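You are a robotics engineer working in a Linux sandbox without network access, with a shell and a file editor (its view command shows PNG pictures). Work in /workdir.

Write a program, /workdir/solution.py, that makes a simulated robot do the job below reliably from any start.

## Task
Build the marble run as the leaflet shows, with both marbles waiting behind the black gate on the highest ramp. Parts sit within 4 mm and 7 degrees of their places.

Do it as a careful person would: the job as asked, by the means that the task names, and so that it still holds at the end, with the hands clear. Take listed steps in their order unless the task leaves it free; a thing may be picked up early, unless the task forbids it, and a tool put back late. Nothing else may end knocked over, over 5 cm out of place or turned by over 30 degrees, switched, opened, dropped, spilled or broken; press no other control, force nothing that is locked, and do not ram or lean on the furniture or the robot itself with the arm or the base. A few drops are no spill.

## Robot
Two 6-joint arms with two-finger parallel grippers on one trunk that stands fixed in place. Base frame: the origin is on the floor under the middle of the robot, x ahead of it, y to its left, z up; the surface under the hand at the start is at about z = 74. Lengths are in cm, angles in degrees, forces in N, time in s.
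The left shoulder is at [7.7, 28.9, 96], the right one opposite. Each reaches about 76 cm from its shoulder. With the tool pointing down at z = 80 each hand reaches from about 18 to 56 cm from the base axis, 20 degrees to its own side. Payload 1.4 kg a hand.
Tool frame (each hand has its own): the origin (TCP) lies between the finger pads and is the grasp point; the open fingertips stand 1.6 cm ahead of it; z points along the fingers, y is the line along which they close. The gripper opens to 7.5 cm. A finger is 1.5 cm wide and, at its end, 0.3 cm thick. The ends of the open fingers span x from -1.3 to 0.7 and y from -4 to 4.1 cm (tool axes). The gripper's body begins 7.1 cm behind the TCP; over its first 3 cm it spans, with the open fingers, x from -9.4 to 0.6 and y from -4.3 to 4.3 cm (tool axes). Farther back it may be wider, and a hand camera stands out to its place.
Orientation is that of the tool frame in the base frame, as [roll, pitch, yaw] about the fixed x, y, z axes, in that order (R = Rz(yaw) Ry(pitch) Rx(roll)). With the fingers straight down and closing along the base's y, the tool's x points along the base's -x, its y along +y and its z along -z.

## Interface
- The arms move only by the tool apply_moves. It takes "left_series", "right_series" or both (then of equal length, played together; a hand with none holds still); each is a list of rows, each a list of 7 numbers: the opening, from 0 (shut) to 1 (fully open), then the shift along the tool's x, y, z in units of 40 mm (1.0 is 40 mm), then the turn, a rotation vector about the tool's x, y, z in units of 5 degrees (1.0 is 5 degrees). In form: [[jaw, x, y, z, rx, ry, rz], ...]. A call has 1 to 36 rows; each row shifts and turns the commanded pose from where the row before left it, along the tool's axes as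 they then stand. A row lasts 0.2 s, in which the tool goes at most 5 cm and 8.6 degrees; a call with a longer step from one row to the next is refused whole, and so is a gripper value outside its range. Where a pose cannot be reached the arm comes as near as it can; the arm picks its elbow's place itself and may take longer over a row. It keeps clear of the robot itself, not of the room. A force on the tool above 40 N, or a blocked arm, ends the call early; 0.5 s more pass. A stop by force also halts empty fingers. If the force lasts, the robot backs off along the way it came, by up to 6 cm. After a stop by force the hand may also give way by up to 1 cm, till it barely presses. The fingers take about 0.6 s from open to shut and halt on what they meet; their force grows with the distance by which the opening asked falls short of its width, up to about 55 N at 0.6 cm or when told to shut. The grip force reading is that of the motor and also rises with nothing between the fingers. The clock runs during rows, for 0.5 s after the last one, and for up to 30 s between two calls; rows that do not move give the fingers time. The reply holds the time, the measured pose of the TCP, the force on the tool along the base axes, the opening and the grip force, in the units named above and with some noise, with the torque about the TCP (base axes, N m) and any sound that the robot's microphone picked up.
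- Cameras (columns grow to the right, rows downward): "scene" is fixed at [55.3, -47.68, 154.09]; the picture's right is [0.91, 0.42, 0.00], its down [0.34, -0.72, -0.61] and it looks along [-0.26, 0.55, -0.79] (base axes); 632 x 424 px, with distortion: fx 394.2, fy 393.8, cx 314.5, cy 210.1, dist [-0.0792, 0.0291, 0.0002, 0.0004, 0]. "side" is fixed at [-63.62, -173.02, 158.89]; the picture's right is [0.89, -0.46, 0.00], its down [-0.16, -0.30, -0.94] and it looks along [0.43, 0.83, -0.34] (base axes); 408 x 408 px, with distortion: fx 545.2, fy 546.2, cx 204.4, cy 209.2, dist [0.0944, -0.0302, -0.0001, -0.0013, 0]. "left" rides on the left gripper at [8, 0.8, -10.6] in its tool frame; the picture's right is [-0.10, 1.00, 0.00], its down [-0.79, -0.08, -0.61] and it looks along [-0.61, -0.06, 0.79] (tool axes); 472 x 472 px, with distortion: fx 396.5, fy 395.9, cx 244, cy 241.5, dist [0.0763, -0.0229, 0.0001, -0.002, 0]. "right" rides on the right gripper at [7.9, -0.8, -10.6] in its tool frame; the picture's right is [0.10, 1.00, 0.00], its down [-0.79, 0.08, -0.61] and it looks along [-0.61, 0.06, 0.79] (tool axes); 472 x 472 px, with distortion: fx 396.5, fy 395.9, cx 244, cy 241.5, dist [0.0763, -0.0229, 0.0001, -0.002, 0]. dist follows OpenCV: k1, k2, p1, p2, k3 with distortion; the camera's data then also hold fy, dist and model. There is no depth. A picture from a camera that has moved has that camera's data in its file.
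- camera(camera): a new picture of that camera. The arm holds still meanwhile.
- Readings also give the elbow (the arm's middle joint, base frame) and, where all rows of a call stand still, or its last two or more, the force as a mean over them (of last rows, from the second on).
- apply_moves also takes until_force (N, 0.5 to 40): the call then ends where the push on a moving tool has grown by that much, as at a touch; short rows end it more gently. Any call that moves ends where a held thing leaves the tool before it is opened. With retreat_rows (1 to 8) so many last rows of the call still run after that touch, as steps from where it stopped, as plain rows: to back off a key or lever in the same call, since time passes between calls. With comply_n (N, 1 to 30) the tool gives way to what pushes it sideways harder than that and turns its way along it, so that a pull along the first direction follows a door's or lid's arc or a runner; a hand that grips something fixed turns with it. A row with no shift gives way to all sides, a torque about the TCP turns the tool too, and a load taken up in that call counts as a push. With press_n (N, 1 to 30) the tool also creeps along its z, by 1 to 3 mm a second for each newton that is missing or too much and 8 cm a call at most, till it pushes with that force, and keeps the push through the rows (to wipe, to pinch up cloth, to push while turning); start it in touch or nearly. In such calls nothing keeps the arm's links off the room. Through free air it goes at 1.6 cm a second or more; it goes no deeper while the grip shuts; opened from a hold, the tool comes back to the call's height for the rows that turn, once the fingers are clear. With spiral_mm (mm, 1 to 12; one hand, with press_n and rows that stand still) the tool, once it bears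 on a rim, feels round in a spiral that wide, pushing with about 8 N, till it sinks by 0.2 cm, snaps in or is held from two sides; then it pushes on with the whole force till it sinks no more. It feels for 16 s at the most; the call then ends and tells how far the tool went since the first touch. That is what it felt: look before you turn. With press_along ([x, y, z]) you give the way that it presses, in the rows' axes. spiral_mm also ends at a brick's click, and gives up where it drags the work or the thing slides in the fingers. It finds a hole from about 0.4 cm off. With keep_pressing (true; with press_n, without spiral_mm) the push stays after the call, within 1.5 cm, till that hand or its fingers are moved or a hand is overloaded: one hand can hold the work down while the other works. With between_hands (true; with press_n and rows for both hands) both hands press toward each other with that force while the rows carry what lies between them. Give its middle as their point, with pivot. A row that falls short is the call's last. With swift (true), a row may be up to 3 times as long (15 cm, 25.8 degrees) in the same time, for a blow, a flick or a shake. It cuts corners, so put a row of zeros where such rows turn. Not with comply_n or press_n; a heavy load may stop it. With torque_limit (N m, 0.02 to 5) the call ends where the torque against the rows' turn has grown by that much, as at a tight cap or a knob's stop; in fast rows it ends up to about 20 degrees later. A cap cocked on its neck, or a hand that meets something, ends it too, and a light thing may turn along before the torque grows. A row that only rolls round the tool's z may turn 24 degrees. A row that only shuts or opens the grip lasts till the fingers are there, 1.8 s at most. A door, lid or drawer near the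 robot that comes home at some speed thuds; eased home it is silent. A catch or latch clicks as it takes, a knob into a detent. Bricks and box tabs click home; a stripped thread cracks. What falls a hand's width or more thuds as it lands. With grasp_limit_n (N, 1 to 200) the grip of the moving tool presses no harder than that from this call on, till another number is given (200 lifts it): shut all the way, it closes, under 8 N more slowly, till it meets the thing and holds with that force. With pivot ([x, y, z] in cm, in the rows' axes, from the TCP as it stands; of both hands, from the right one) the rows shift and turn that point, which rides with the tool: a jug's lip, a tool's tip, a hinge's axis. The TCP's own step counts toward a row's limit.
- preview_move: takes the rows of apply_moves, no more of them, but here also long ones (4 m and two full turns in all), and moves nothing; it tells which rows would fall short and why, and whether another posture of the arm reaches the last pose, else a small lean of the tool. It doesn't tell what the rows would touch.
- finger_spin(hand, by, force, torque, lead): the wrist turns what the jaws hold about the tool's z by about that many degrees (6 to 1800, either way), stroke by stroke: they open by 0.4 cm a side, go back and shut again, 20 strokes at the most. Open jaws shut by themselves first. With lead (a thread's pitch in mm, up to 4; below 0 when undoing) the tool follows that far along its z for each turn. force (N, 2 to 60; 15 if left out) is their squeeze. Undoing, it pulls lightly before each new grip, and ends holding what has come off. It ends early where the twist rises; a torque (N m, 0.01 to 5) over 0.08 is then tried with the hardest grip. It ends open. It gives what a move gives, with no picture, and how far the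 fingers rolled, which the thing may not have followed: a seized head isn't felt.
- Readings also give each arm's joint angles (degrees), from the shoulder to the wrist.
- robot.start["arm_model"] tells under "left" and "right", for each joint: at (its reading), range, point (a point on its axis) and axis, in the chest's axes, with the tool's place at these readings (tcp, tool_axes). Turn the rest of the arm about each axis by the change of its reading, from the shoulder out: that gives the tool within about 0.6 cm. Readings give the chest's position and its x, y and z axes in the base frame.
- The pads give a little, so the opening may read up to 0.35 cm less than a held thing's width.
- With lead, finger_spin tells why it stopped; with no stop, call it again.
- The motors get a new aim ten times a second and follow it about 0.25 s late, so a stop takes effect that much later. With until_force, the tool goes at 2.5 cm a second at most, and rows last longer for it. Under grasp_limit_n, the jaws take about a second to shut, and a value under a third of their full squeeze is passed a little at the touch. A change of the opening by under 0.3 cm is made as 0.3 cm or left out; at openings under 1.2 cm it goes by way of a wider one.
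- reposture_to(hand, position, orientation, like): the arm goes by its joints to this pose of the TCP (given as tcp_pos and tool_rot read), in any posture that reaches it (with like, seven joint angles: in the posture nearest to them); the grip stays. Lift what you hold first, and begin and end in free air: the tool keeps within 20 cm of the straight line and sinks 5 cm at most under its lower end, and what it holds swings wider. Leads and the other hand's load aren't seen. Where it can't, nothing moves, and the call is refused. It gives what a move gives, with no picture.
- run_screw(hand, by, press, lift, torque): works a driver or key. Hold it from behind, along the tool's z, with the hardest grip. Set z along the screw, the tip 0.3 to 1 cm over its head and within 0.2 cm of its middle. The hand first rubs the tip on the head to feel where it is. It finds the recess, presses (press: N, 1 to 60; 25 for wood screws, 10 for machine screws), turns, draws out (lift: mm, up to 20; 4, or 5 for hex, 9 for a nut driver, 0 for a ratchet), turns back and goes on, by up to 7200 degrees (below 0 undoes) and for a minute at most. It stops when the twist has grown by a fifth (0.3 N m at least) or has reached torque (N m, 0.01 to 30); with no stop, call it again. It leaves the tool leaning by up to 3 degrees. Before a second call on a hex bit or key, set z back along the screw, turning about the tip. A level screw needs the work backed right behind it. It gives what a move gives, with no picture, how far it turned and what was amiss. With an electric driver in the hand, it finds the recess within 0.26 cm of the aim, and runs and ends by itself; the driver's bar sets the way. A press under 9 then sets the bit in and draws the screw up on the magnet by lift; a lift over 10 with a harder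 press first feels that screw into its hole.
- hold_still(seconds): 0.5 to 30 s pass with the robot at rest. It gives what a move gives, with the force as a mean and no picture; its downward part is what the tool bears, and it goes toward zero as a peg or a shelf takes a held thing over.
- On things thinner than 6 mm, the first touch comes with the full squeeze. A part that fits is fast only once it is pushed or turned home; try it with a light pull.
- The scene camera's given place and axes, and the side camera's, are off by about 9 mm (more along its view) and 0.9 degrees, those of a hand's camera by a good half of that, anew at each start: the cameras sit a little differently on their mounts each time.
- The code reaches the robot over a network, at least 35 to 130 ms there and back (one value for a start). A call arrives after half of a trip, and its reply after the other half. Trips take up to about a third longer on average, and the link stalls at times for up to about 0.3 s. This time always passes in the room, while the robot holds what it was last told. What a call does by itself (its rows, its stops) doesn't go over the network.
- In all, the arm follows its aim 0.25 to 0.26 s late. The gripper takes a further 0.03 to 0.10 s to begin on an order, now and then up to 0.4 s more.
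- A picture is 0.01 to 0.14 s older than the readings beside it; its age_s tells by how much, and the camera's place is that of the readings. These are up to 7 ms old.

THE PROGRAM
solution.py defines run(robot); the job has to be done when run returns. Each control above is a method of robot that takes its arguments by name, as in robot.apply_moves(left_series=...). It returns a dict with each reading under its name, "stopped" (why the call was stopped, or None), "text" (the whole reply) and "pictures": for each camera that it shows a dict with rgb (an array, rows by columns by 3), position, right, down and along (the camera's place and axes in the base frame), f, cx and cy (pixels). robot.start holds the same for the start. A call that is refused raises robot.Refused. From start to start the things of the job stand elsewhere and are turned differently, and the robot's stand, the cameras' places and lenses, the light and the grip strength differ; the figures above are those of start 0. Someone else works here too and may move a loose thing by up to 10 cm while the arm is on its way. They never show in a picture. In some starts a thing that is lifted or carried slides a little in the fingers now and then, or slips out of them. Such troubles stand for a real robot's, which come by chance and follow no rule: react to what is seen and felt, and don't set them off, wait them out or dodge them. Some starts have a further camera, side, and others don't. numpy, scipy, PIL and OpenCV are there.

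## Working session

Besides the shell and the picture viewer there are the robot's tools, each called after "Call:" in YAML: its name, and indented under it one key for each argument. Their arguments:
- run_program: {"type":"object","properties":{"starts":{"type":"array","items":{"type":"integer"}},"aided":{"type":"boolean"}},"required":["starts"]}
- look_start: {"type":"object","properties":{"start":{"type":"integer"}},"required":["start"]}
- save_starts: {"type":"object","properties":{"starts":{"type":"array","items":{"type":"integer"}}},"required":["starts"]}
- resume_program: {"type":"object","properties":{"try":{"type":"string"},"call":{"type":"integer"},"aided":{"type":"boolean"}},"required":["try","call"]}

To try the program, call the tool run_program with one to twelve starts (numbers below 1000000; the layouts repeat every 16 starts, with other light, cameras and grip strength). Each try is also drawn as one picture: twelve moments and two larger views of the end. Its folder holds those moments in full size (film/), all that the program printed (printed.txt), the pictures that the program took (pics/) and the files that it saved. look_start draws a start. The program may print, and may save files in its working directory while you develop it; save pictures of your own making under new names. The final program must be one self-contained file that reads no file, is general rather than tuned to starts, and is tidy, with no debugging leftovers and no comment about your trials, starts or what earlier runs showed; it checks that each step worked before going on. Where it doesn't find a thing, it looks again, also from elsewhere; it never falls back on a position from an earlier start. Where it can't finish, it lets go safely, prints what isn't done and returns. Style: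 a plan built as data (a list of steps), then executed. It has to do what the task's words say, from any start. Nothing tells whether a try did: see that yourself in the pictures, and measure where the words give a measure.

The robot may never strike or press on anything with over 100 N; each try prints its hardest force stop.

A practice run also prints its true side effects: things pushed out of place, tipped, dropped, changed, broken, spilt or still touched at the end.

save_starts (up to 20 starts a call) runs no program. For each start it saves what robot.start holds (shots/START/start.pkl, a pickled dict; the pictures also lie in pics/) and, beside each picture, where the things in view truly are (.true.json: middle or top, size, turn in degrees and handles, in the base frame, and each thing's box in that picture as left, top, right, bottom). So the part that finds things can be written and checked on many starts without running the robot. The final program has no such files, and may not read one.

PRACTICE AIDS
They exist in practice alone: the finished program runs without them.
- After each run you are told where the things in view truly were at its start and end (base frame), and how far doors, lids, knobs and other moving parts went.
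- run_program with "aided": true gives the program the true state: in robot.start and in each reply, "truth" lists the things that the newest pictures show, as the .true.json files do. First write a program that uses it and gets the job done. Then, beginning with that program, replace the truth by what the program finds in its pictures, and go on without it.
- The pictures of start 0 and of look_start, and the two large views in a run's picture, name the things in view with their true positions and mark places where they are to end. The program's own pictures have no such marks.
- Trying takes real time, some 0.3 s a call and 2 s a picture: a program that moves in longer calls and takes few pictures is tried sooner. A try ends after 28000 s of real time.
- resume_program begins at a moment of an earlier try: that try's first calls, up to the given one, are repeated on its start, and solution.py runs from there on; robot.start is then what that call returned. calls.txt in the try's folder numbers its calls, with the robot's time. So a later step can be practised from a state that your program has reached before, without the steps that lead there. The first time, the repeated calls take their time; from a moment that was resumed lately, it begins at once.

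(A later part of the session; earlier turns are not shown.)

```bash
cd /workdir && cat src/head.py src/c_parts.py
```

```text
import collections
import functools
import heapq
import itertools
import math

import cv2
import numpy as np
from scipy import ndimage
from scipy.spatial import ConvexHull
from scipy.spatial.transform import Rotation
# ---------------------------------------------------------------- the parts (cm)

TABLE, BOARD, DECK = 74.0, 74.9, 76.6       # tops of the table, the parts boards and the base
POSTS = {'blue': 5.8, 'green': 9.4, 'yellow': 13.0, 'red': 16.6}
SOCKETS = {'blue': flat(6, -1, 0, 90), 'green': flat(-1, -6, 0, 0),     # x: the way its ramp runs
           'yellow': flat(-6, 1, 0, -90), 'red': flat(1, 6, 0, 180)}
RING = (6.0, 6.6)
PEGS = [(0.6, y) for y in (-8.8, -2.4, 4.0, 10.4)]
HOMES = {'ramp': ('ramp board', [flat(*peg, 0.3, yaw) for peg in PEGS for yaw in (0, 180)]),
         'gate': ('post board', [flat(4.5, -2.5, 0)])}
SOCKET_DEPTH, COLLAR_DEPTH, SLOT, MARBLE = 2.0, 2.1, 2.84, 1.25
FALL = math.tan(math.radians(8))
TROUGH = np.array([[1, 0, 0, 0], [0, 1, 0, 0], [-FALL, 0, 1, 2.43], [0, 0, 0, 1]])

PAD = (0, 0, 0.6)                           # the middle of the grip, in the tool's frame
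Grasp = collections.namedtuple('Grasp', 'tool width opening cost')
TRICKY = 3.0                                # the cost of grasps that are a last resort


def finger_rings(opening, side):
    """A finger's sections from its end back to the palm, in the tool's frame."""
    sections = [(1.55, -0.55, 0.27), (-1.2, -3.0, 0.75), (-4.0, -5.5, 1.9), (-6.6, -9.4, 2.5)]
    return np.array([[(x, side * (opening / 2 + y), z)
                      for x, y in ((0.58, 0), (0.58, thick), (back, 0.3), (back, 0))]
                     for z, back, thick in sections])


@functools.lru_cache(None)
def gripper(opening):
    """The hand's body at an opening, and dots all over it."""
    body = Shape()
    body.solids = [block((-9.4, 0.6), (-4.5, 4.5), (-10.1, -6.6)),
                   block((-8.6, -0.2), (-4.2, 4.2), (-14, -10.1)),
                   block((-0.2, 8), (-1.2, 1.2), (-12.6, -11.2)),
                   block((6.8, 9.4), (-2, 2), (-12.2, -9.4))]
    dots = []
    for solid in body.solids:
        sides = zip(solid.corners.min(0), solid.corners.max(0))
        grid = np.array(list(itertools.product(*(np.linspace(a, b, math.ceil((b - a) / 2.2) + 1)
                                                 for a, b in sides))))
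        dots += list(grid[solid.distance(grid) > -0.01])
    for side in (-1, 1):
        rings = finger_rings(opening, side)
        for low, high, rows in zip(rings, rings[1:], (5, 3, 3)):
            body.solids.append(Solid(np.r_[low, high]))
            for inner, outer, outer_back, inner_back in np.linspace(low, high, rows + 1):
                count = math.ceil((inner[0] - inner_back[0]) / 1.5) + 1
                dots += [*np.linspace(inner, inner_back, count), *np.linspace(outer, outer_back, count)]
    return body, np.unique(np.round(dots, 3), axis=0)


def hand_dots(opening):
    """Dots all over the hand, and a margin for each that grows away from the fingertips."""
    dots = gripper(round(opening, 1))[1]
    return dots, 0.7 * ramp_up(-dots[:, 2], 1, 8)


def hand_shape(opening, own):
    """What of a hand can hide things from a camera: from its own, the palm and fingers alone."""
    shape, solids = Shape(), gripper(round(opening, 1))[0].solids
    shape.solids = solids[:1] + solids[4:] if own else solids
    return shape


def finger_edges(opening):
    """The outline of the two fingers as their own hand's camera sees it."""
    edges = Shape(step=0.2)
    outer = np.array([(0.57, 0.27, 1.3), (0.585, 0.74, -1.2), (0.595, 1.9, -4.0)])
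    outer[0, 1] = 0.305
    inner = np.array([(-0.64, 0, 1.4), (-1.775, 0, 0.14), (-5.5, 0.25, -4.0)])
    end = np.array([(0.57, 0.03, 1.51), (0.57, 0.24, 1.51)])
    for side in (-1, 1):
        for line, out in ((outer, side * EY), (inner, -side * EY), (end, EZ)):
            line = (line + (0, opening / 2, 0)) * (1, side, 1)
            for a, b in zip(line, line[1:]):
                for point in edges.along(a, b):
                    edges.add_samples([point, unit(b - a), out, out], Shape.OUTER, '')
    return edges


def grasps(point, across, way, leans, width, gap=1.3, depth=0.6, cost=0.0):
    """Grasps that close across a point, coming in along a way that leans about the closing line."""
    for side, lean in itertools.product((1, -1), leans):
        y, z = side * across, turn(across * lean) @ way
        tool = pose(point, np.c_[np.cross(y, z), y, z]) @ pose((0.15, 0, -depth))
        yield Grasp(tool, width, min(width + gap, 7.5), cost + min(abs(lean), 90) / 150)


class Kind:
    """What a sort of part looks like, how it can lie and how it can be held."""

    def __init__(self, shape, solids=None, turns=(0,), flips=(), holds=(), weight_at=None, step=0.5,
                 force=45, lift=4.5):
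        self.shape, self.solids, self.step = shape, solids or shape.solids, step
        self.force, self.lift = force, lift     # the grip's force; how far it is lifted straight up
        self.hider = shape
        corners = np.concatenate([solid.corners for solid in self.solids])
        self.corners, self.box = corners, block(*zip(corners.min(0), corners.max(0)))
        self.hull, self.middle, self.radius = Solid(corners), self.box.middle, self.box.radius
        edges = [np.linspace(a, b, math.ceil(np.linalg.norm(b - a) / 1.5) + 1)
                 for solid in self.solids for a, b, _, _ in solid.edges()]
        dots = np.concatenate(edges)
        self.dots = dots[np.unique(np.round(dots / 0.7), axis=0, return_index=True)[1]]
        self.same = np.array([pose(axes=turn(EZ * yaw) @ turn(flip))
                              for flip in (0 * EX, *flips) for yaw in turns])
        self.period = 360 / len(turns)
        self.grasps = [grasp for grasp in holds if self.takes(grasp)]
        self.rests = self.resting(self.middle if weight_at is None else np.array(weight_at))

    def distance(self, points, radii=0):
        """Distance of points, or balls, from the part; from its box where that is far enough."""
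        out = self.box.distance(points)
        near = out - radii < 4
        if near.any():
            out[near] = np.min([solid.distance(points[near]) for solid in self.solids], axis=0)
        return out - radii

    def takes(self, grasp):
        """Whether the hand fits round the part, open and shut."""
        _, shut = gripper(grasp.width + 0.1)
        palm = shut[shut[:, 2] < -6]
        return (self.distance(apply(grasp.tool, shut)).min() > 0.02
                and self.distance(apply(grasp.tool, palm)).min() > 0.6)

    def resting(self, centre):
        """The poses in which the part can lie on a level surface, upright first."""
        hull, downs, rests = self.hull, [], []
        for k in np.argsort(hull.normals[:, 2]):
            normal, offset = hull.normals[k], hull.offsets[k]
            foot = centre - (centre @ normal + offset + 0.01) * normal
            known = any((self.same[:, :3, :3] @ normal @ down > 0.97).any() for down in downs)
            if hull.distance(foot) < -0.005 and not known:
                downs.append(normal)
                axes = Rotation.align_vectors([-EZ], [normal])[0].as_matrix()
                rests.append(pose((0, 0, -offset), axes))
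        return rests

    def yaws(self, rest):
        """The turns about the vertical at which the part, lying so, looks different."""
        if not len(self.shape.rows):
            return [0]
        alike = sum((rest @ same @ inverse(rest))[2, 2] > 0.99 for same in self.same)
        span = np.hypot(*(apply(rest, self.corners) - apply(rest, self.middle))[:, :2].T).max()
        count = 1 if alike > 8 else math.ceil(2 * np.pi / alike * span / self.step / 1.3)
        return np.arange(count) * 360 / alike / count

    def levelled(self, place):
        """The pose set straight, if it is close to one in which the part can lie."""
        ups = np.array([(place @ same @ inverse(rest))[:3, 2] for rest in self.rests for same in self.same])
        up = ups[ups[:, 2].argmax()]
        if up[2] < 0.99 or not len(self.shape.rows):
            return place
        return swung(place, np.r_[0, 0, 0, np.degrees(np.cross(up, EZ))], apply(place, self.middle))


def make_base():
    shape = Shape([block((-10, 10), (-10, 10), (-2.3, 0))], 'wood', 0.5)
    shape.solids, shape.step = [block((-10, 10), (-10, 10), (-2.3, -0.08))], 0.35
    for colour, socket in SOCKETS.items():
        for half, z, up, out, tint in ((1.5, 0.1, 1, 1, colour), (1.5, 0, -1, 1, colour), (1.09, 0.1, 1, -1, '')):
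            shape.add_square(half, z, up, out, Shape.FAINT, tint, socket[:2, 3])
    shape.step = 0.6
    for radius, out in ((3.3, 1), (3.0, -1)):
        shape.add_circle(radius, 0.42, 1, out, Shape.OUTER, 'white', RING)
    return Kind(shape, [block((-10, 10), (-10, 10), (TABLE - DECK, 0))], step=0.7)


def make_board(length, fittings):
    shape = Shape([block((-8, 8), (-length / 2, length / 2), (-0.9, 0))], 'wood', 0.6)
    shape.add([block((x - a, x + a), (y - b, y + b), (0, height))
               for x, y, a, b, height in fittings], '')
    kind = Kind(shape, step=0.8)
    kind.hider = Shape()
    kind.hider.solids = shape.solids[1:]
    return kind


def make_leaflet():
    sheet = block((-21, 21), (0, 0.2), (0, 29.7), pose(axes=turn((-26.8, 0, 0))))
    return Kind(Shape([sheet], 'white', 1.2), step=1.5,
                solids=[sheet, Solid(np.r_[sheet.corners, [(-15, 19.3, 0), (15, 19.3, 0)]])])


def make_post(colour):
    half = POSTS[colour] / 2
    holds = [*grasps((0, 0, half - 1.3), EY, -EZ, range(-100, 101, 10), 2.0, gap=1.6),
             *grasps((0, 0, max(half - 4.5, 0)), EY, -EZ, range(-120, 121, 15), 2.0, gap=1.6, cost=1.0)]
    return Kind(Shape([block((-1, 1), (-1, 1), (-half, half))], colour, 0.2, 0.115),
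                turns=(0, 90, 180, 270), flips=[180 * EX], holds=holds, step=0.4)


def make_ramp():
    high, low = -6.9, 5.7
    collar = np.array(list(itertools.product((-1.46, 1.46), (-1.46, 1.46), (0.0, 1.0))))
    collar[:, 2] *= TROUGH[2, 3] - FALL * collar[:, 0]
    solids = [block((high, low), (-1.9, 1.9), (0, 0.31), TROUGH),
              block((high, low), (1.6, 1.9), (0, 1.6), TROUGH),
              block((high, low), (-1.9, -1.6), (0, 1.6), TROUGH),
              block((high, high + 4.3), (-1.9, -1.6), (0, 3.1), TROUGH),
              block((high, high + 0.3), (-1.9, 1.9), (0, 1.6), TROUGH), Solid(collar)]
    ribs = [block((SLOT + 0.25 * a, SLOT + 0.45 * a), (1.36 * b, 1.6 * b), (0.31, 1.58), TROUGH)
            for a in (-1, 1) for b in (-1, 1)]
    holds = []
    for x, cost in ((0, 0), (-1.6, 0.4), (1.6, 0.5), (-4.8, 1.2), (4.4, 1.4)):
        holds += grasps(apply(TROUGH, (x, 0, 0.8)), EY, -EZ, range(-170, 181, 10), 3.8, cost=cost)
        holds += grasps(apply(TROUGH, (x, 0, 0.4)), EY, -EZ, range(120, 241, 20), 3.8, depth=0.8, cost=cost + 0.5)
    for side in (-1, 1):
        holds += grasps((0, 0, 1.0), EX, side * EY, range(-90, 91, 15), 2.92, cost=2.0)
    holds += grasps((0, 0, 0.8), EY, EZ, range(-75, 76, 15), 2.92, cost=2.0)
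    return Kind(Shape(solids + ribs), solids, holds=holds, weight_at=(-0.8, 0, 2.9))


def make_cup():
    shape = Round(2.95, 2.8, 'orange', 0.3)
    for radius, z, up, out in ((2.95, 2.8, 1, 1), (2.65, 2.8, 1, -1), (2.95, 0, -1, 1)):
        shape.add_circle(radius, z, up, out, Shape.OUTER, 'orange')
    holds = [*grasps((0, 0, 1.7), EY, -EZ, range(-60, 61, 15), 5.9, gap=1.6),
             *grasps((0, 0, 1.1), EY, -EZ, range(120, 241, 30), 5.9, gap=1.6)]
    return Kind(shape, turns=range(0, 360, 15), holds=holds, force=18)


def make_gate():
    solids = [block((-0.2, 0.2), (-1.55, 1.55), (0, 2.3)), block((-0.2, 0.2), (-1.2, 1.2), (2.3, 3.7))]
    holds = [*grasps((0, 0, 3.2), EY, -EZ, range(-70, 71, 10), 2.4, gap=1.6, depth=1.0),
             *grasps((0, 0, 3.0), EX, -EZ, range(-70, 71, 10), 0.4, gap=1.8, cost=0.8),
             *grasps((0, 0, 0.8), EY, -EZ, range(-170, 181, 20), 3.1, depth=1.2, cost=1.0),
             *grasps((0, 0, 0.8), EX, -EZ, range(90, 271, 30), 0.4, gap=1.8, cost=1.0)]
    kind = Kind(Shape(solids, 'black', 0.15, 0.1), turns=(0, 180), holds=holds, step=0.3)
    kind.rests.sort(key=lambda rest: -abs(rest[2, 0]))      # out of its holder it lies flat
    return kind


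def make_marble():
    holds = [next(grasps((0, 0, 0), EY, -EZ, [0], 2.5, gap=1.6, depth=0.9))]
    holds += [next(grasps((0, 0, 0), turn(roll * EX) @ EY, turn(roll * EX) @ -EZ, [0], 2.5,
                          gap=0.9, depth=1.45, cost=TRICKY)) for roll in (0, -15, 15, -28, 28)]
    shape = Round(0.98 * MARBLE, 0, 'teal', 0.15)       # its very rim mirrors the surroundings
    kind = Kind(shape, turns=range(0, 360, 15), holds=holds, step=0.4,
                flips=[lean * EY for lean in range(-60, 61, 15) if lean], force=15, lift=0)
    kind.rests = [pose((0, 0, MARBLE))]
    return kind


def make_kinds():
    holders = [(x, y, 1.5, 1.5, 1.4) for x in (-4, 3.5) for y in (5, 11)]
    holders += [(4.5, -2.5, 0.67, 2.03, 0.9), (2.5, -9.8, 0.8, 0.8, 0.3), (-4.5, -9.8, 0.8, 0.8, 0.3)]
    pegs = [(x, y, 1.0, 1.0, 2.3) for x, y in PEGS]
    return {'base': make_base(), 'leaflet': make_leaflet(),
            'post board': make_board(28, holders), 'ramp board': make_board(27, pegs),
            'cup': make_cup(), 'ramp': make_ramp(), 'gate': make_gate(), 'marble': make_marble(),
            **{colour + ' post': make_post(colour) for colour in POSTS}}
```

```bash
cd /workdir && cat src/g_plan.py
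```

```text
# ---------------------------------------------------------------- planning

LOOK_BACK = 7.0             # how far before a grasp the hand stops to look
LIFT = 4.5                  # how far a part is first moved from where it stood
MEETING = ((22, -12, 99), (38, 12, 113))        # where one hand may pass a part to the other
HAND_OVER = 3.0             # what that costs, against grasps that are awkward or tight
# turn: which symmetry of the part is meant; away: the way by which the open hand comes and goes.
Hold = collections.namedtuple('Hold', 'arm grasp turn cost away', defaults=[backed])
Site = collections.namedtuple('Site', 'pose rise watch')        # watch: the point to keep in sight
PARKS = [np.array([*angles, 75, 90, 0.0]) for angles in (
    (-42, -38, 87), (-30, -35, 85), (5, -35, 85), (-15, -10, 65), (5, -10, 65))]


class Planner:
    """Chooses postures and paths that keep clear of everything known."""

    def __init__(self, world):
        self.world = world
        self.random = np.random.default_rng(0)
        self.failed = collections.Counter()
        self.slack = 0.0            # how much of the usual room round a grasp is done without

    def way(self, arm, goal, caution=1.0):
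        """Legs of a joint path to a posture, each with its pace; None if there is none."""
        load = [dot for thing in self.world.carried(arm) for dot in apply(thing.local, thing.kind.dots)]
        margin, opening = caution * (3.0 if arm.calibrated else 5.0), arm.width if load else arm.opening

        def clear(qs):
            return self.world.clearance(arm, qs, opening, (), load, self.world.other(arm).q)

        ends = np.array([arm.q, goal])
        at_ends, places = clear(ends), arm.tool(ends)[:, :3, 3]

        def leg(a, b):
            path = np.linspace(a, b, int(arm.lengths(np.linspace(a, b, 6)).sum() / 1.5) + 2)
            tcp = arm.tool(path)[:, :3, 3]
            if arm.chain.room(path).min() < min(2, arm.chain.room(ends).min() - 0.1):
                return None
            away = np.linalg.norm(tcp[:, None] - places, axis=2)
            need = np.minimum(at_ends, 0.7 * caution * at_ends) - 0.2 + 0.15 * caution * away
            need = np.minimum(need.min(axis=1), margin)
            if (clear(path[::4]) < need[::4]).any():
                return None
            gaps = clear(path)
            pace = np.clip(0.6 * ndimage.minimum_filter1d(gaps, 5), 0.9, 3.6)
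            return (path, pace[1:]) if (gaps >= need).all() else None

        legs = {}
        for vias in itertools.islice(self.detours(arm, *ends), 120):
            stops = [tuple(q) for q in (arm.q, *vias, goal)]
            for pair in zip(stops, stops[1:]):
                if pair not in legs:
                    legs[pair] = leg(*pair)
                if legs[pair] is None:
                    break
            else:
                return [legs[pair] for pair in zip(stops, stops[1:])]
        return None

    def detours(self, arm, start, goal):
        """Lists of postures to pass through, the plainest first."""
        def higher(q):
            tool = arm.tool(q)
            straight, room = arm.joints_for(np.array([raised(tool, 6), backed(tool, 6), raised(tool, 13)]))
            return [*straight[room > 3], *(q - np.eye(6)[1] * lift for lift in (12, 25, 40))]

        yield []
        firsts, lasts = higher(start), higher(goal)
        for via in lasts + firsts:
            yield [via]
        yield from sorted(itertools.product(firsts, lasts), key=lambda two: np.abs(two[0] - start).sum()
                          + np.abs(two[1] - goal).sum())
        while True:
            first, last = (vias[self.random.integers(len(vias))] for vias in (firsts, lasts))
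            middle = (first + last) / 2 + self.random.normal(size=6) * (20, 15, 15, 15, 20, 25)
            yield [first, middle - np.eye(6)[1] * 10, last]

    def viewpoints(self, arm, point, distances, margin):
        """Postures from which the hand's camera looks down at a point, the steepest first."""
        eyes = []
        for slope, distance, side, roll in itertools.product(
                (15, 30, 45), distances, range(0, 360, 30), range(-60, 61, 30)):
            axes = turn(EZ * side) @ turn(EY * (180 - slope)) @ turn(EZ * (roll + 90))
            eyes.append(pose(point - distance * axes[:, 2], axes @ turn(-13 * EX)))
        qs, room = arm.joints_for(np.array(eyes) @ inverse(arm.mount))
        qs = qs[(room > 5) & (np.abs(qs[:, 4] - 90) < 45)]
        return qs[self.world.clearance(arm, qs, 7.5) > margin] if len(qs) else qs

    def park(self, arm, eye):
        """The resting posture that hides the least of the table from the scene camera."""
        table = np.array(list(itertools.product(range(20, 66, 5), range(-45, 46, 5), [TABLE + 3])))
        rays = unit(table - eye)

        def hidden(q):
            tool = arm.tool(q)
            to = np.r_[arm.balls(q), apply(tool, [(-3, 0, -8), (-1, 0, -2)])] - eye
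            return (((to ** 2).sum(axis=1) - (rays @ to.T) ** 2) < 6 ** 2).any(axis=1).sum()

        return min(PARKS, key=lambda q: hidden(q) + 0.1 * q[0])

    @staticmethod
    def awkward(arm, qs, room):
        """A cost for postures near a limit, with a bent wrist, or with the camera looking level."""
        tools = arm.tool(qs)
        tilt = np.degrees(np.arccos(np.clip(-tools[..., 2, 2], -1, 1)))
        gaze = (tools @ arm.mount)[..., 2, 2]
        return (np.maximum(9 - room, 0) / 5 + np.abs(qs[..., 4] - 90) / 150 + np.abs(qs[..., 5]) / 500
                + tilt / 100 + 2 * np.maximum(gaze + 0.6, 0))

    def holds(self, arm, thing, grasps, site):
        """The best way, for each grasp, in which an arm can take a part from a site or leave it there."""
        best, (place, rise, watch) = {}, site
        jaws = {(grasp.width, grasp.opening) for grasp in grasps}
        for away, (width, opening) in itertools.product((withdrawn, raised, eased), jaws):
            pairs = [(i, same) for i, grasp in enumerate(grasps) for same in thing.kind.same
                     if grasp.opening == opening and i not in best]
            if not pairs:
                continue
            tools = place @ np.array([same @ grasps[i].tool for i, same in pairs])
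            qs, room = arm.joints_for(np.stack([tools, away(tools, 3), away(tools, LOOK_BACK),
                                                raised(tools, rise / 2), raised(tools, rise)], axis=1))
            room = room.min(axis=1)
            able = np.flatnonzero((room > 2.5) & ((tools[:, 2, 2] < -0.7) | (away is withdrawn)))
            if not len(able):
                continue
            gaps = self.world.clearance(arm, qs[able].reshape(-1, 6), opening, [thing])
            gaps = (gaps.reshape(-1, 5) - (0, 0.1, 0.3, 0.1, 0.2)).min(axis=1)
            for narrow in (width, (width + opening) / 2):
                gaps = np.minimum(gaps, self.world.clearance(arm, qs[able, 0], narrow, [thing]))
            costs = self.awkward(arm, qs[able, 0], room[able]) + 2 * np.maximum(1.2 - gaps, 0)
            costs += 1.5 * self.world.screened((tools[able] @ arm.mount)[:, :3, 3], watch, [thing])
            for k, gap_left, cost in zip(able, gaps, costs):
                i, same = pairs[k]
                cost += self.failed[self.key(arm, tools[k])]
                if gap_left > 0.2 - self.slack and (i not in best or cost < best[i].cost):
                    best[i] = Hold(arm, grasps[i], same, cost, away)
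        return best

    def opening(self, arm, grasp, thing, path):
        """The widest opening that leaves the fingers as much room outside as toward the part."""
        def room(opening):
            return self.world.clearance(arm, path, opening, [thing], (), self.world.other(arm).q).min()

        least = room(grasp.opening) - 0.05
        for opening in np.minimum(grasp.opening + np.array([2.0, 1.4, 0.8, 0.4]), 7.5):
            if room(opening) > min(least, (opening - grasp.width) / 2 - 0.2):
                return opening
        return grasp.opening

    def resting_site(self, thing):
        """A free place between the fixtures where a held part can be laid down, with the hold."""
        world, arm, kind = self.world, thing.carrier, thing.kind
        grasp, (base,) = arm.grasp._replace(tool=inverse(thing.local)), world.named('base')
        spots = itertools.product(base.centre[0] + np.arange(-3, 13, 5), range(-40, 41, 5))
        for spot in sorted(spots, key=lambda spot: np.linalg.norm(spot - thing.centre[:2])):
            for rest, yaw in itertools.product(kind.rests, range(0, 360, 45)):
                place = flat(*spot, world.ground(np.r_[spot, 0])[1] + 0.3, yaw) @ rest
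                level = {world.ground(corner) for corner in apply(place, kind.box.corners)}
                dots = apply(raised(place, 1.5), kind.dots)[None]
                if (len(level) == 1 and (base, DECK) not in level
                        and world.distances(dots, np.zeros(1), [thing]) > 1.2):
                    hold = self.holds(arm, thing, [grasp], Site(place, LIFT, place[:3, 3])).get(0)
                    if hold:
                        return place @ hold.turn, hold.away
        raise Trouble(f'no place to lay the {thing.name} down')

    @staticmethod
    def key(arm, tool):
        """Grasps that come from about the same side count as one when they fail."""
        return arm.name, *np.rint(tool[:3, :2].ravel() * 1.5), *np.rint(tool[:3, 3] / 8)

    @functools.lru_cache(None)
    def offers(self, arm):
        """Postures in which an arm can hold a part out to the other, and to which it then backs off."""
        tools = np.tile(np.eye(4), (12000, 1, 1))
        tools[:, :3, :3] = Rotation.random(len(tools), self.random).as_matrix()
        tools[:, :3, 3] = self.random.uniform(*MEETING, (len(tools), 3))
        qs, room = arm.joints_for(np.stack([tools, backed(tools, LOOK_BACK)], axis=1))
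        return qs[(room.min(axis=1) > 6) & (tools[:, 2, 2] < 0.2)][:600]

    @staticmethod
    def backdrop(arm, tools):
        """A cost for tool poses whose camera sees what is held against anything but the table."""
        eyes = (tools @ arm.mount)[:, :3, 3]
        rays = unit(tools[:, :3, 3] - eyes)
        spots = eyes + rays * (eyes[:, 2:] - TABLE) / np.maximum(-rays[:, 2:], 0.05)
        return ramp_up(np.abs(spots[:, :2] - (47, 0)) - (17, 32), 0, 12).max(axis=1)

    def hand_overs(self, giver, grasp, thing, wanted):
        """Those of the wanted grasps by which the other hand can take over: index, hold, postures."""
        taker, kind = self.world.other(giver), thing.kind
        offers, dark = self.offers(giver), 4 if thing.name == 'gate' else 0.5
        tools, body = giver.tool(offers[:, 0]), hand_shape(grasp.opening, False)
        strain = self.awkward(giver, offers[:, 0], giver.chain.room(offers[:, 0]))
        strain += dark * self.backdrop(giver, tools)
        for i, same in itertools.product(wanted, kind.same[::len(kind.same) // 40 + 1]):
            second = kind.grasps[i]
            across = inverse(grasp.tool) @ same @ second.tool
            dots, radii = hand_dots(second.opening)
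            dots = apply(np.array([across, backed(across, 3), pose((0, 0, 3)) @ across]), dots)
            gap_left = np.inf
            for solid in body.solids[::-1]:
                gap_left = min(gap_left, (solid.distance(dots) - radii).min())
                if gap_left < 0.4:
                    break
            else:
                takes = tools @ across
                qs, room = taker.joints_for(np.stack([takes, backed(takes, LOOK_BACK)], axis=1))
                room = room.min(axis=1)
                costs = strain + self.awkward(taker, qs[:, 0], room) + 2 * dark * self.backdrop(taker, takes)
                order = [k for k in np.argsort(costs + 99 * (room < 7))[:12] if room[k] > 7]
                costs[order] += [4 * self.failed[self.key(taker, takes[k])] for k in order]
                order.sort(key=lambda k: costs[k])
                if order:
                    eye = (backed(across, 4) @ taker.mount)[:3, 3]
                    beyond = eye + 2 * (apply(inverse(grasp.tool), kind.dots) - eye)
                    cost = (costs[order[0]] / 4 + HAND_OVER + max(1.5 - gap_left, 0)
                            + dark * body.hides(eye, beyond).mean())
                    yield i, Hold(taker, second, same, cost), list(zip(offers[order], qs[order]))

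    def meeting(self, first, hold, thing, postures):
        """The first of the giver's postures at which both arms keep clear of all else."""
        clearance, load = self.world.clearance, apply(inverse(first.grasp.tool), thing.kind.dots)
        for (offer, retreat), reaches in postures:
            apart = np.linalg.norm(hold.arm.balls(reaches)[:, :, None] - first.arm.balls(offer), axis=3)
            if ((apart - BALL_RADII - BALL_RADII[:, None]).min() > 2
                    and clearance(first.arm, offer[None], first.grasp.opening, [thing], load) > 3
                    and clearance(first.arm, retreat[None], 7.5, [thing]) > 1.5
                    and clearance(hold.arm, reaches, hold.grasp.opening, [thing]).min() > 3
                    and clearance(hold.arm, reaches[1:], hold.grasp.opening, [thing], partner=offer) > 1):
                return offer
        return None

    def choose(self, things, seat):
        """The first of some parts that can be brought to a seat, and how; with less room if need be."""
        for self.slack, thing in itertools.product((0.0, 0.4), things):
            actions = self.route(thing, seat)
            if actions:
                return thing, actions
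        return None, None

    def route(self, thing, seat):
        """The cheapest actions that bring a part to its seat: (verb, hold, the giver's posture)."""
        queue, count = [], itertools.count()
        usable = [grasp for grasp in thing.kind.grasps if self.slack or grasp.cost < TRICKY]
        ends = {arm: self.holds(arm, thing, usable, seat) for arm in self.world.arms}
        least = {arm: min((end.cost + end.grasp.cost for end in found.values()), default=np.inf)
                 for arm, found in ends.items()}

        def push(estimate, *entry):
            if estimate < np.inf:
                heapq.heappush(queue, (estimate, next(count), *entry))

        def reached(cost, hold, end, actions):
            if end:
                push(cost + end.cost + end.grasp.cost, 'done', cost, end, [*actions, ('put', end, None)], None)
            push(cost + HAND_OVER + 0.5 + least[self.world.other(hold.arm)], 'once', cost, hold, actions, None)
            if len(actions) < 2:
                push(cost + 2 * HAND_OVER + 3 + least[hold.arm], 'twice', cost, hold, actions, None)

        if thing.carrier in self.world.arms:
            arm = thing.carrier
            grasp = arm.grasp._replace(tool=inverse(thing.local))
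            reached(0, Hold(arm, grasp, None, 0), self.holds(arm, thing, [grasp], seat).get(0), [])
        else:
            site = Site(thing.pose, thing.kind.lift, thing.centre)
            for arm in self.world.arms:
                for i, hold in self.holds(arm, thing, usable, site).items():
                    reached(hold.cost + 0.5 * hold.grasp.cost, hold, ends[arm].get(i), [('take', hold, None)])
        effort, passed = 0, set()
        while queue and effort < 30000:
            _, _, verb, cost, hold, actions, extra = heapq.heappop(queue)
            other = self.world.other(hold.arm)
            if verb == 'done':
                return actions
            if verb == 'pass':
                first, i, postures = extra
                offer = None if (hold.arm, i) in passed else self.meeting(first, hold, thing, postures)
                if offer is not None:
                    passed.add((hold.arm, i))
                    reached(cost, hold, ends[hold.arm].get(i), [*actions, ('pass', hold, offer)])
            else:
                wanted = ends[other] if verb == 'once' else range(len(usable))
                effort += len(wanted)
                for i, second, postures in self.hand_overs(hold.arm, hold.grasp, thing, wanted):
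                    end = ends[other].get(i)
                    rest = end.cost + end.grasp.cost if end else HAND_OVER + least[hold.arm]
                    push(cost + second.cost + rest, 'pass', cost + second.cost, second, actions, (hold, i, postures))
        return None
```

```bash
cd /workdir && sed -n 1,300p src/h_job.py
```

```text
# ---------------------------------------------------------------- the leaflet as data

# seat: the part's pose on what it rests on; depth: how far it goes into or over that;
# foot: the point of the part that enters first; play: how well that has to be aimed;
# wobble: how far it may then sit off (cm across, cm up, degrees of tilt and of turn);
# let_go: where it is released, from its seat, if it is to roll there by itself.
Step = collections.namedtuple('Step', 'label part on seat depth foot play wobble let_go', defaults=[None])


def post_and_ramp(colour):
    post, half = colour + ' post', POSTS[colour] / 2
    return [Step(post, post, 'base', SOCKETS[colour] @ flat(0, 0, half - SOCKET_DEPTH),
                 SOCKET_DEPTH + 0.1, (0, 0, -half), 0.045, (0.04, 0.02, 0.3, 1)),
            Step('ramp on the ' + post, 'ramp', post, flat(0, 0, half - COLLAR_DEPTH),
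                 COLLAR_DEPTH, (0, 0, 0), 0.045, (0.12, 0.1, 1.2, 1.5))]


def marble_step(label, x):
    seat, start = (apply(TROUGH, (along, 0, FLOOR + MARBLE + 0.01)) for along in (x, -2.0))
    return Step(label, 'marble', TOP_RAMP, pose(seat), 0, (0, 0, 0), 0.12, (0.2, 0.1, 0.1, 0.1),
                start - seat + 1.4 * EZ)


FLOOR, TOP_RAMP = 0.31, 'ramp on the red post'
PLAN = [Step('cup', 'cup', 'base', flat(*RING, 0), 0.42, (0, 0, 0), 0.04, (0.08, 0.04, 0.4, 0.1)),
        *post_and_ramp('blue'), *post_and_ramp('green'), *post_and_ramp('yellow'), *post_and_ramp('red'),
        Step('gate', 'gate', TOP_RAMP, pose(apply(TROUGH, (SLOT, 0, FLOOR))),
             1.27, (0, 0, 0), 0.04, (0.1, 0.06, 3, 1.5)),
        marble_step('first marble', SLOT - 0.2 - MARBLE),
        marble_step('second marble', SLOT - 0.2 - 3 * MARBLE)]
STEPS = {step.label: step for step in PLAN}


# ---------------------------------------------------------------- doing the job

MOUNT_SPREAD = (0.3, 0.3, 0.5, 0.3, 0.3, 0.3)
PATIENCE = 8                # how often a step may go wrong
HOVER = 0.7                 # how far above its mouth a part is lined up


class Builder:
    def __init__(self, robot):
        self.world = World(robot)
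        self.planner = Planner(self.world)
        eye = Picture(robot.start['pictures']['scene']).eye[:3, 3]
        self.parks = {arm: self.planner.park(arm, eye) for arm in self.world.arms}
        self.built, self.checked, self.unfound = {}, set(), set()

    # -- getting about

    def travel(self, arm, goal):
        legs = self.planner.way(arm, goal) or self.planner.way(arm, goal, 0.35)
        if legs is None:
            raise Trouble(f'no free way for the {arm.name} arm')
        for path, pace in legs:
            arm.follow(path, pace)

    def reach(self, arm, tool):
        q, room = arm.joints_for(tool)
        if room < 1:
            raise Trouble(f'the {arm.name} arm cannot reach that far')
        self.travel(arm, q)

    def park(self, arm):
        if np.abs(arm.q - self.parks[arm]).max() > 3:
            self.travel(arm, self.parks[arm])

    # -- getting to know the table

    def calibrate(self, arm):
        """Learn the errors of an arm and of its camera's mount from pictures of the base."""
        world = self.world
        base, = world.named('base')
        given, doubt = base.pose, 3.0 if base.doubt > 0.5 else 0.01
        sights, views, visited = [], [], []
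        for opening in (7.5, 5.0, 3.0, 6.5, 4.0, 7.5, 5.5, 7.0):
            qs = self.planner.viewpoints(arm, base.pose[:3, 3], (24, 29, 34), 3.0 if sights else 5.0)
            if sights:
                novelty = np.linalg.norm((qs[:, None] - visited) * (1, 1, 1, 1, 1, 0.5), axis=2).min(axis=1)
                q = qs[np.argsort(-novelty)[len(qs) // 8]]
            else:
                q = qs[np.argsort(np.abs(qs[:, 4:] - (90, 0)).sum(axis=1))[len(views)]]
            arm.opening = opening
            self.travel(arm, q)
            picture = world.look(arm)
            visited.append(arm.q)
            views.append((picture, finger_edges(arm.width), []))
            fit = world.find_base(picture, 1.0 if sights else 2.0)
            if fit:
                world.learn_colours(picture, fit.poses[base])
                sights.append((arm.q, inverse(picture.eye) @ fit.poses[base], fit.cover))
                base.pose = arm.calibrate(sights, given, doubt)
                arm.calibrated = len(sights) > 1
            if len(sights) == 5:
                break
        if len(sights) < 3:
            raise Trouble(f'the {arm.name} hand cannot make out the base')
        mount = arm.mount
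        fit = Fit(views, lambda x: [inverse(mount @ nudge(x))] * len(views), MOUNT_SPREAD, 4000)
        arm.mount = mount @ nudge(fit.x)
        base.pose, base.doubt = arm.calibrate(sights, given, doubt), 0.3
        self.last_fit = fit

    def overlook(self, point, distance=34, nth=0):
        """A picture of a point from above, by the hand on its side if that can."""
        for arm in self.world.arms[::1 if point[1] < 0 else -1]:
            qs = self.planner.viewpoints(arm, point, (distance, distance + 6), 3.0)
            if len(qs):
                plain = np.abs(qs[:, 4:] - (90, 0)).sum(axis=1) + np.arange(len(qs))
                q = qs[plain.argmin()] if not nth else qs[self.planner.random.integers(len(qs))]
                self.park(self.world.other(arm))
                arm.opening = 7.5
                self.travel(arm, q)
                return self.world.look(arm)
        return None

    def survey(self):
        """Find the base, the boards and the parts, and calibrate both arms."""
        world = self.world
        for arm in world.arms:
            arm.follow(np.array([arm.q, arm.q - np.eye(6)[1] * 12]), 3.0)
        for arm in world.arms:
            self.park(arm)
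        scene = world.look()
        plain = [*FIXTURES, *(name for name in PARTS if name not in HOMES)]
        world.discover(scene, plain)
        self.calibrate(world.arms[0])
        self.built['base'], = world.things = world.named('base')
        world.realign(scene)
        world.learn_colours(scene, self.built['base'].pose)
        world.discover(scene, plain)
        for arm, name, part in zip(world.arms, ('post board', 'ramp board'), ('gate', 'ramp')):
            if not arm.calibrated:
                self.calibrate(arm)
            board, = world.named(name)
            picture = self.overlook(board.centre + 3 * EZ)
            world.things.remove(board)
            world.discover(picture, [name])
            world.review(picture, [thing for thing in world.things if thing.name in PARTS])
            world.discover(picture, [part])
            self.park(arm)
        self.search()

    def lost(self):
        return [name for name in PARTS if self.world.missing(name) and name not in self.unfound]

    def search(self):
        """Look for missing parts where they last were, with the scene camera, then all over the table."""
        world = self.world
        for name in self.lost():
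            if name in world.last_seen:
                self.examine(self.overlook(world.last_seen.pop(name), 32))
        if self.lost():
            for arm in world.arms:
                self.park(arm)
            scene = world.look()
            for fallen in (False, True):
                for name in self.lost():
                    for hint in world.hints(scene, name, fallen):
                        if world.missing(name):
                            self.examine(self.overlook(hint, 26), fallen)
        for nth, spot in itertools.product(range(2), TOUR):
            if self.lost():
                self.examine(self.overlook(np.array([*spot, BOARD]), 34, nth))
        self.unfound.update(self.lost())

    def examine(self, picture, fallen=True):
        if picture:
            self.world.review(picture, [thing for thing in self.world.things if thing.name in PARTS])
            self.world.discover(picture, self.lost())
            if fallen:
                self.world.discover(picture, self.lost(), True)

    # -- close looks

    def seated(self, thing, step, times=1.0):
        """Set a part's pose to its seat, and give the freedom that it has there."""
        across, up, tilt, yaw = times * np.array(step.wobble)
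        thing.pose = self.built[step.on].pose @ step.seat
        return Freedom([thing], pose(thing.centre), (across, across, up, tilt, tilt, yaw))

    def sight_build(self, picture, focus='base'):
        """Bring the pose of the base and all on it up to date, as this hand sees it from here."""
        world, base, thing = self.world, self.built['base'], self.built[focus]
        group = [base, *world.carried(base)]
        centre = pose((picture.arm.pose[:3, 3] + base.centre) / 2)
        freedoms = [] if thing is base else [self.seated(thing, STEPS[focus])]
        for reach in (0.2, 1.0):
            whole = Freedom(group, centre, reach * np.array([1, 1, 1, 1.5, 1.5, 2]))
            fit = world.refit(picture, whole, *freedoms)
            if fit.count < 30:
                return None
            if fit.match > 0.42:
                base.pose, thing.pose = fit.poses[base], fit.poses[thing]
                return fit
        base.doubt = 3.0
        raise Trouble('the base is not where it was')

    def sight_held(self, picture, thing, settled=False):
        """Bring a held part's pose up to date; it may have slid or turned between the pads.

        A settled pose is given up only for one that fits clearly better.
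        """
        arm, refit, before = thing.carrier, self.world.refit, thing.local
        least = EXPECTED * GOOD_MATCH[thing.name]

        def tried(reach, start=arm.centred(before)):
            thing.local = start
            freedom = Freedom([thing], arm.pose @ pose(PAD), (reach, 0.04, reach, 0.4, 12 * reach, 0.5))
            if picture.arm is not arm:
                freedom = Freedom([thing], pose(thing.centre, picture.eye[:3, :3]),
                                  (0.3 + reach, 0.3 + reach, 0.3, 1.5, 1.5, 1.5))
            found, thing.local = refit(picture, freedom), before
            return found

        def merit(found):
            return found.match - 0.03 * gap(found.poses[thing], thing.pose)[0]

        kept = refit(picture, Freedom([thing], thing.pose, [1e-3] * 6), tries=0)
        fit, wider = tried(0.2), tried(0.8)
        if wider.match > max(fit.match + 0.04, least):
            fit = wider
        if picture.arm is arm and gap(fit.poses[thing], thing.pose)[0] > 0.5:
            ray, slid = unit(PAD - arm.mount[:3, 3]) * (1, 0, 1), inverse(arm.pose) @ fit.poses[thing]
            fit = max(fit, *(tried(0.3, pose(k * ray) @ slid) for k in (-1.2, -0.6, 0.6, 1.2)), key=merit)
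        if fit.match < kept.match + (0.06 if settled else -0.05):
            fit = kept
        if picture.arm is arm and fit.count > 20 and fit.match < least:
            swings = (swung(arm.centred(before), np.r_[0 * EY, angle * EY], PAD) for angle in range(-90, 91, 15))
            fit = max((tried(0.8, start) for start in swings), key=lambda fit: fit.score)
            if fit.match < GOOD_MATCH[thing.name]:
                thing.doubt += 1
                raise Trouble(f'the {thing.name} is not seen in the hand')
        thing.pose, thing.doubt = fit.poses[thing], 0.3
        return fit

    def sight_loose(self, picture, thing):
        """Bring a part that is to be taken up to date."""
        world, ground = self.world, self.world.under(thing)
        if ground is self.built['base']:
            self.sight_build(picture)
        elif ground:
            world.register(picture, ground)
            if world.at_home(picture, thing):
                return
        if not any(world.confirm(picture, thing, reach) for reach in (max(0.4, thing.doubt), 1.6)):
            world.forget(thing)
            world.discover(picture, [thing.name])
            raise Trouble(f'the {thing.name} is not where it was')

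    def verdict(self, picture, step):
        """How a picture shows a built part: 'right', 'askew' with its pose, 'gone' or 'hidden'."""
        thing = self.built[step.label]
        if not self.sight_build(picture, step.on):
            return 'hidden', None
        fit, wider = (self.world.refit(picture, self.seated(thing, step, times)) for times in (1, 8))
        if wider.match > max(fit.match + 0.08, GOOD_MATCH[thing.name]):
            fit = wider
        if fit.count < 20 or fit.share < 0.2:
            return 'hidden', None
        if fit.match < EXPECTED * GOOD_MATCH[thing.name]:
            return 'gone' if fit.share > 0.45 else 'hidden', None
        place, ray = fit.poses[thing], unit(thing.centre - picture.eye[:3, 3])
        off = apply(place, thing.kind.middle) - thing.centre
        off -= 0.65 * (off @ ray) * ray             # distance is what a camera judges worst
        near = np.linalg.norm(off) < max(0.35, 3.5 * step.wobble[0]) and gap(thing.pose, place)[1] < 6.5
        return 'right' if near else 'askew', place

    # -- handling

    def approach(self, hold, thing, sight):
        """Bring the open hand round a part, looking twice on the way, and shut it."""
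        world, arm, grasp, away = self.world, hold.arm, hold.grasp, hold.away
        thing.pose = thing.pose @ hold.turn
        arm.opening, effort = grasp.opening, self.planner.key(arm, thing.pose @ grasp.tool)
        self.planner.failed[effort] += 1
        self.reach(arm, away(thing.pose @ grasp.tool, LOOK_BACK))
        tips = hand_dots(0)[0]
        near = next((back for back in (3, 4, 5)
                     if thing.kind.distance(apply(away(grasp.tool, back), tips)).min() > 0.8), 6)
        for back in (near, 0):
            picture, expected = world.look(arm), thing.centre
            sight(picture, thing)
            if back:
                world.review(picture, [other for other in world.things if other is not thing and
                                       other.name in PARTS and np.linalg.norm(other.centre - expected) < 14])
            path = arm.line(thing.pose @ grasp.tool)
            if (np.linalg.norm(thing.centre - expected) > 2
                    or world.clearance(arm, path, grasp.opening, [thing]).min() < -self.planner.slack):
                raise Trouble(f'the way to the {thing.name} is not as planned')
            if back:
                arm.opening = self.planner.opening(arm, grasp, thing, path)
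            goal = away(thing.pose @ grasp.tool, back)
            arm.slide(goal, 0.9 if back else 0.6)
            for _ in range(4):
                if arm.trim(goal, PAD, (0.2, 0.2, 0.3) if back else (0.12, 0.12, 0.3), 2.5):
                    break
        opening = arm.opening
        if np.linalg.norm(arm.miss(goal, PAD, False)[0][:3]) < 0.7:
            arm.grip(0, thing.kind.force)
```

```bash
cd /workdir && sed -n 300,600p src/h_job.py
```

```text
            arm.grip(0, thing.kind.force)
        if abs(arm.width - grasp.width) > 0.35 or arm.width < 0.15:
            arm.grip(opening)
            arm.slide(away(arm.pose, LOOK_BACK))
            raise Trouble(f'the {thing.name} was not gripped as meant')
        self.planner.failed[effort] -= 1
        thing.pass_to(arm)
        arm.grasp = grasp
        thing.local = arm.centred(thing.local)

    def let_go(self, arm, thing, away):
        path = arm.line(away(arm.pose, LOOK_BACK))
        arm.grip(self.planner.opening(arm, arm.grasp, thing, path))
        if thing.carrier is arm:
            thing.pass_to(None)
        arm.slide(arm.tool(path[-1]), 0.7)

    def take(self, hold, thing):
        arm = hold.arm
        self.park(self.world.other(arm))
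        self.approach(hold, thing, self.sight_loose)
        arm.slide((raised if thing.kind.lift else hold.away)(arm.pose, LIFT), 0.6)
        self.sight_held(self.world.look(arm), thing)

    def hand_over(self, hold, thing, offer):
        giver = thing.carrier
        self.park(hold.arm)
        self.travel(giver, offer)
        self.sight_held(self.world.look(giver), thing)
        self.approach(hold, thing, self.sight_held)
        self.let_go(giver, thing, backed)
        self.park(giver)
        self.sight_held(self.world.look(hold.arm), thing)

    def seat(self, step):
        """Where a step's part is let go, in the room."""
        place = self.built[step.on].pose @ step.seat
        return place if step.let_go is None else place @ pose(step.let_go)

    def put(self, hold, thing, step):
        arm, world = hold.arm, self.world
        thing.pose = thing.pose @ inverse(hold.turn)
        arm.grasp = arm.grasp._replace(tool=hold.turn @ arm.grasp.tool)
        placing = Placing(self, thing, step)
        self.planner.failed[self.planner.key(arm, placing.goal(0))] += 1
        self.park(world.other(arm))
        self.reach(arm, placing.goal(step.depth + 3))
        placing.sight(False)
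        placing.insert()
        self.let_go(arm, thing, hold.away)
        thing.pass_to(self.built['base'])
        self.built[step.label] = thing
        if self.verdict(world.look(arm), step)[0] == 'right':
            self.checked.add(step.label)

    def check(self, step):
        """Look from several sides whether a built part sits right; other parts in sight count too."""
        thing, verdicts, place = self.built[step.label], collections.Counter(), None
        for nth in range(4):
            picture = self.overlook(thing.centre, 28, nth)
            verdict, seen = self.verdict(picture, step) if picture else ('hidden', None)
            verdicts[verdict] += 1
            place = place if seen is None else seen
            if verdict == 'right' or verdicts['askew'] > 1:
                break
        if not verdicts['right'] and verdicts['askew'] + verdicts['gone'] > 1:
            del self.built[step.label]
            thing.pass_to(None)
            if place is None:
                self.world.forget(thing)
            else:
                thing.pose = place
            raise Trouble(f'the {thing.name} does not sit as the leaflet shows')
        self.checked.add(step.label)
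        self.checked.update(other.label for other in PLAN if picture and other.label not in self.checked
                            and other.label in self.built and self.verdict(picture, other)[0] == 'right')

    def lay_down(self, thing):
        """Free a hand by laying its part on a free place."""
        arm, (place, away) = thing.carrier, self.planner.resting_site(thing)
        tool = raised(place, 2.0 * (thing.doubt > 1)) @ inverse(thing.local)
        self.park(self.world.other(arm))
        self.reach(arm, raised(tool, LIFT))
        arm.slide(tool, 0.6)
        self.let_go(arm, thing, away)
        self.world.forget(thing)

    # -- the course of the job

    def held(self):
        return [thing for thing in self.world.things if thing.carrier in self.world.arms]

    def work(self, step):
        """One action toward a step of the plan."""
        world = self.world
        if step.label in self.built:
            return self.check(step)
        for thing in self.held():
            if thing.name != step.part or thing.doubt > 2:
                self.lay_down(thing)
        if not self.held():
            self.unfound.discard(step.part)
            self.search()
        world.settle()
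        things = [thing for thing in world.named(step.part) if thing not in self.built.values()]
        things = self.held() or sorted(things, key=lambda thing: -abs(thing.centre[1]))
        seat = self.seat(step)
        site = Site(seat, step.depth + 3, apply(seat, step.foot) + (step.depth + 0.3) * EZ)
        thing, actions = self.planner.choose(things, site)
        if not actions:
            for thing in things:
                (self.lay_down if thing.carrier else world.forget)(thing)
            raise Trouble(f'no way to bring a {step.part} to its place')
        verb, hold, offer = actions[0]
        if verb == 'take':
            self.take(hold, thing)
        elif verb == 'pass':
            self.hand_over(hold, thing, offer)
        else:
            self.put(hold, thing, step)

    def recover(self):
        """After trouble: note what has left the hands, and find the base again if it has moved."""
        world, base = self.world, self.built['base']
        for thing in self.held():
            arm = thing.carrier
            arm.grip(0, thing.kind.force)
            if arm.width < max(arm.grasp.width - 0.8, 0.15):
                world.forget(thing)
        for nth in range(3):
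            if base.doubt > 1:
                picture = self.overlook(base.centre, 34, nth)
                fit = picture and world.find_base(picture, 2.0)
                if fit:
                    base.pose, base.doubt = fit.poses[base], 0.3

    def build(self):
        """Work through the plan; a step that goes wrong is looked at afresh."""
        troubles, troubled = collections.Counter(), False
        while to_do := [step for step in PLAN if step.label not in self.checked]:
            try:
                if troubled:
                    troubled = False
                    self.recover()
                self.work(to_do[0])
            except Trouble as trouble:
                print(f'{to_do[0].label}: {trouble}')
                troubles[to_do[0].label] += 1
                troubled = True
                if troubles[to_do[0].label] > PATIENCE:
                    raise

    def finish(self):
        """Leave the hands empty and clear, and tell what is not done."""
        chores = [(self.lay_down, thing) for thing in self.held()]
        for chore, item in chores + [(self.park, arm) for arm in self.world.arms]:
            try:
                chore(item)
            except Trouble as trouble:
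                print(trouble)
        undone = [step.label for step in PLAN if step.label not in self.checked]
        print('Not done: ' + ', '.join(undone) if undone else 'The marble run is built.')


class Placing:
    """A held part on its way into its seat, steered by the hand's camera."""

    def __init__(self, builder, thing, step):
        self.builder, self.thing, self.step, self.arm = builder, thing, step, thing.carrier
        self.bias = np.zeros(3)         # where the part seems to be, from where it is
        self.offsets = itertools.cycle((-0.14, 0.14, -0.28, 0.28, 0))

    def goal(self, height):
        """The tool's pose that has the part so high over its seat."""
        return pose(self.bias + height * EZ) @ self.builder.seat(self.step) @ inverse(self.thing.local)

    @property
    def foot(self):
        return apply(self.thing.local, self.step.foot)

    @property
    def height(self):
        return (apply(self.arm.pose, self.foot) - apply(self.goal(0), self.foot))[2]

    def sight(self, settled=True):
        picture = self.builder.world.look(self.arm)
        self.builder.sight_held(picture, self.thing, settled)
        return self.builder.sight_build(picture, self.step.on)

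    def line_up(self, height, sinking):
        near = self.step.play * np.array([1, 1, 3])
        for _ in range(10):
            self.sight()
            if (sinking and self.height < height
                    or self.arm.trim(self.goal(height), self.foot, near, 1.5, sinking)):
                break

    def press(self, height):
        self.arm.slide(self.goal(height), 0.35, free=False)
        self.arm.relax()
        self.sight()

    def enter(self):
        """Line the part up just over the mouth and press it home."""
        arm, mouth = self.arm, self.step.depth
        q, _ = arm.joints_for(self.goal(mouth))
        q[1] += HOVER / arm.chain.slopes(q, apply(self.goal(mouth), self.foot))[2, 1]
        arm.slide(arm.tool(q), 0.6)
        self.line_up(mouth, True)
        arm.sink(self.foot, max(self.height - mouth + 0.35, 0.1))
        self.press(mouth - 1.0)
        for beyond in (0.4, 0.9):
            if 0.2 < self.height < mouth - 0.2:
                self.press(-beyond)
        return self.height < min(0.35, mouth / 2)

    def seek(self):
        """Try for the mouth. The camera judges distance worst, so each new try is nearer or farther.

        Seen from above, the height at which a rim stops the part tells which of the two.
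        """
        arm, mouth = self.arm, self.step.depth
        for nth in range(1, 7):
            if self.enter():
                return
            ray = apply(arm.pose, self.foot) - (arm.pose @ arm.mount)[:3, 3]
            if nth < 3 and ray[2] < -0.5 * np.linalg.norm(ray) and self.height > mouth - 0.6:
                self.bias += ray / ray[2] * np.clip(self.height - mouth, -0.3, 0.3)
            else:
                self.bias = unit(ray * (1, 1, 0)) * next(self.offsets)
            arm.slide(self.goal(mouth + 1.6), 0.6)
            self.sight()
        raise Trouble(f'the {self.thing.name} does not go in')

    def insert(self):
        """Bring the part to where it is let go; after trouble, draw it straight up again."""
        try:
            if self.step.depth:
                self.seek()
            else:
                self.arm.slide(self.goal(0), 0.6)
                self.line_up(0, False)
        except Trouble:
            self.arm.slide(raised(self.arm.pose, max(self.step.depth + 3 - self.height, 1)), 0.6)
            raise


def run(robot):
    builder = Builder(robot)
    try:
        builder.survey()
        builder.build()
        builder.checked -= {step.label for step in PLAN if 'post' not in step.part}     # a last look
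        builder.build()
    except Trouble as trouble:
        print(f'Giving up: {trouble}')
    builder.finish()
```

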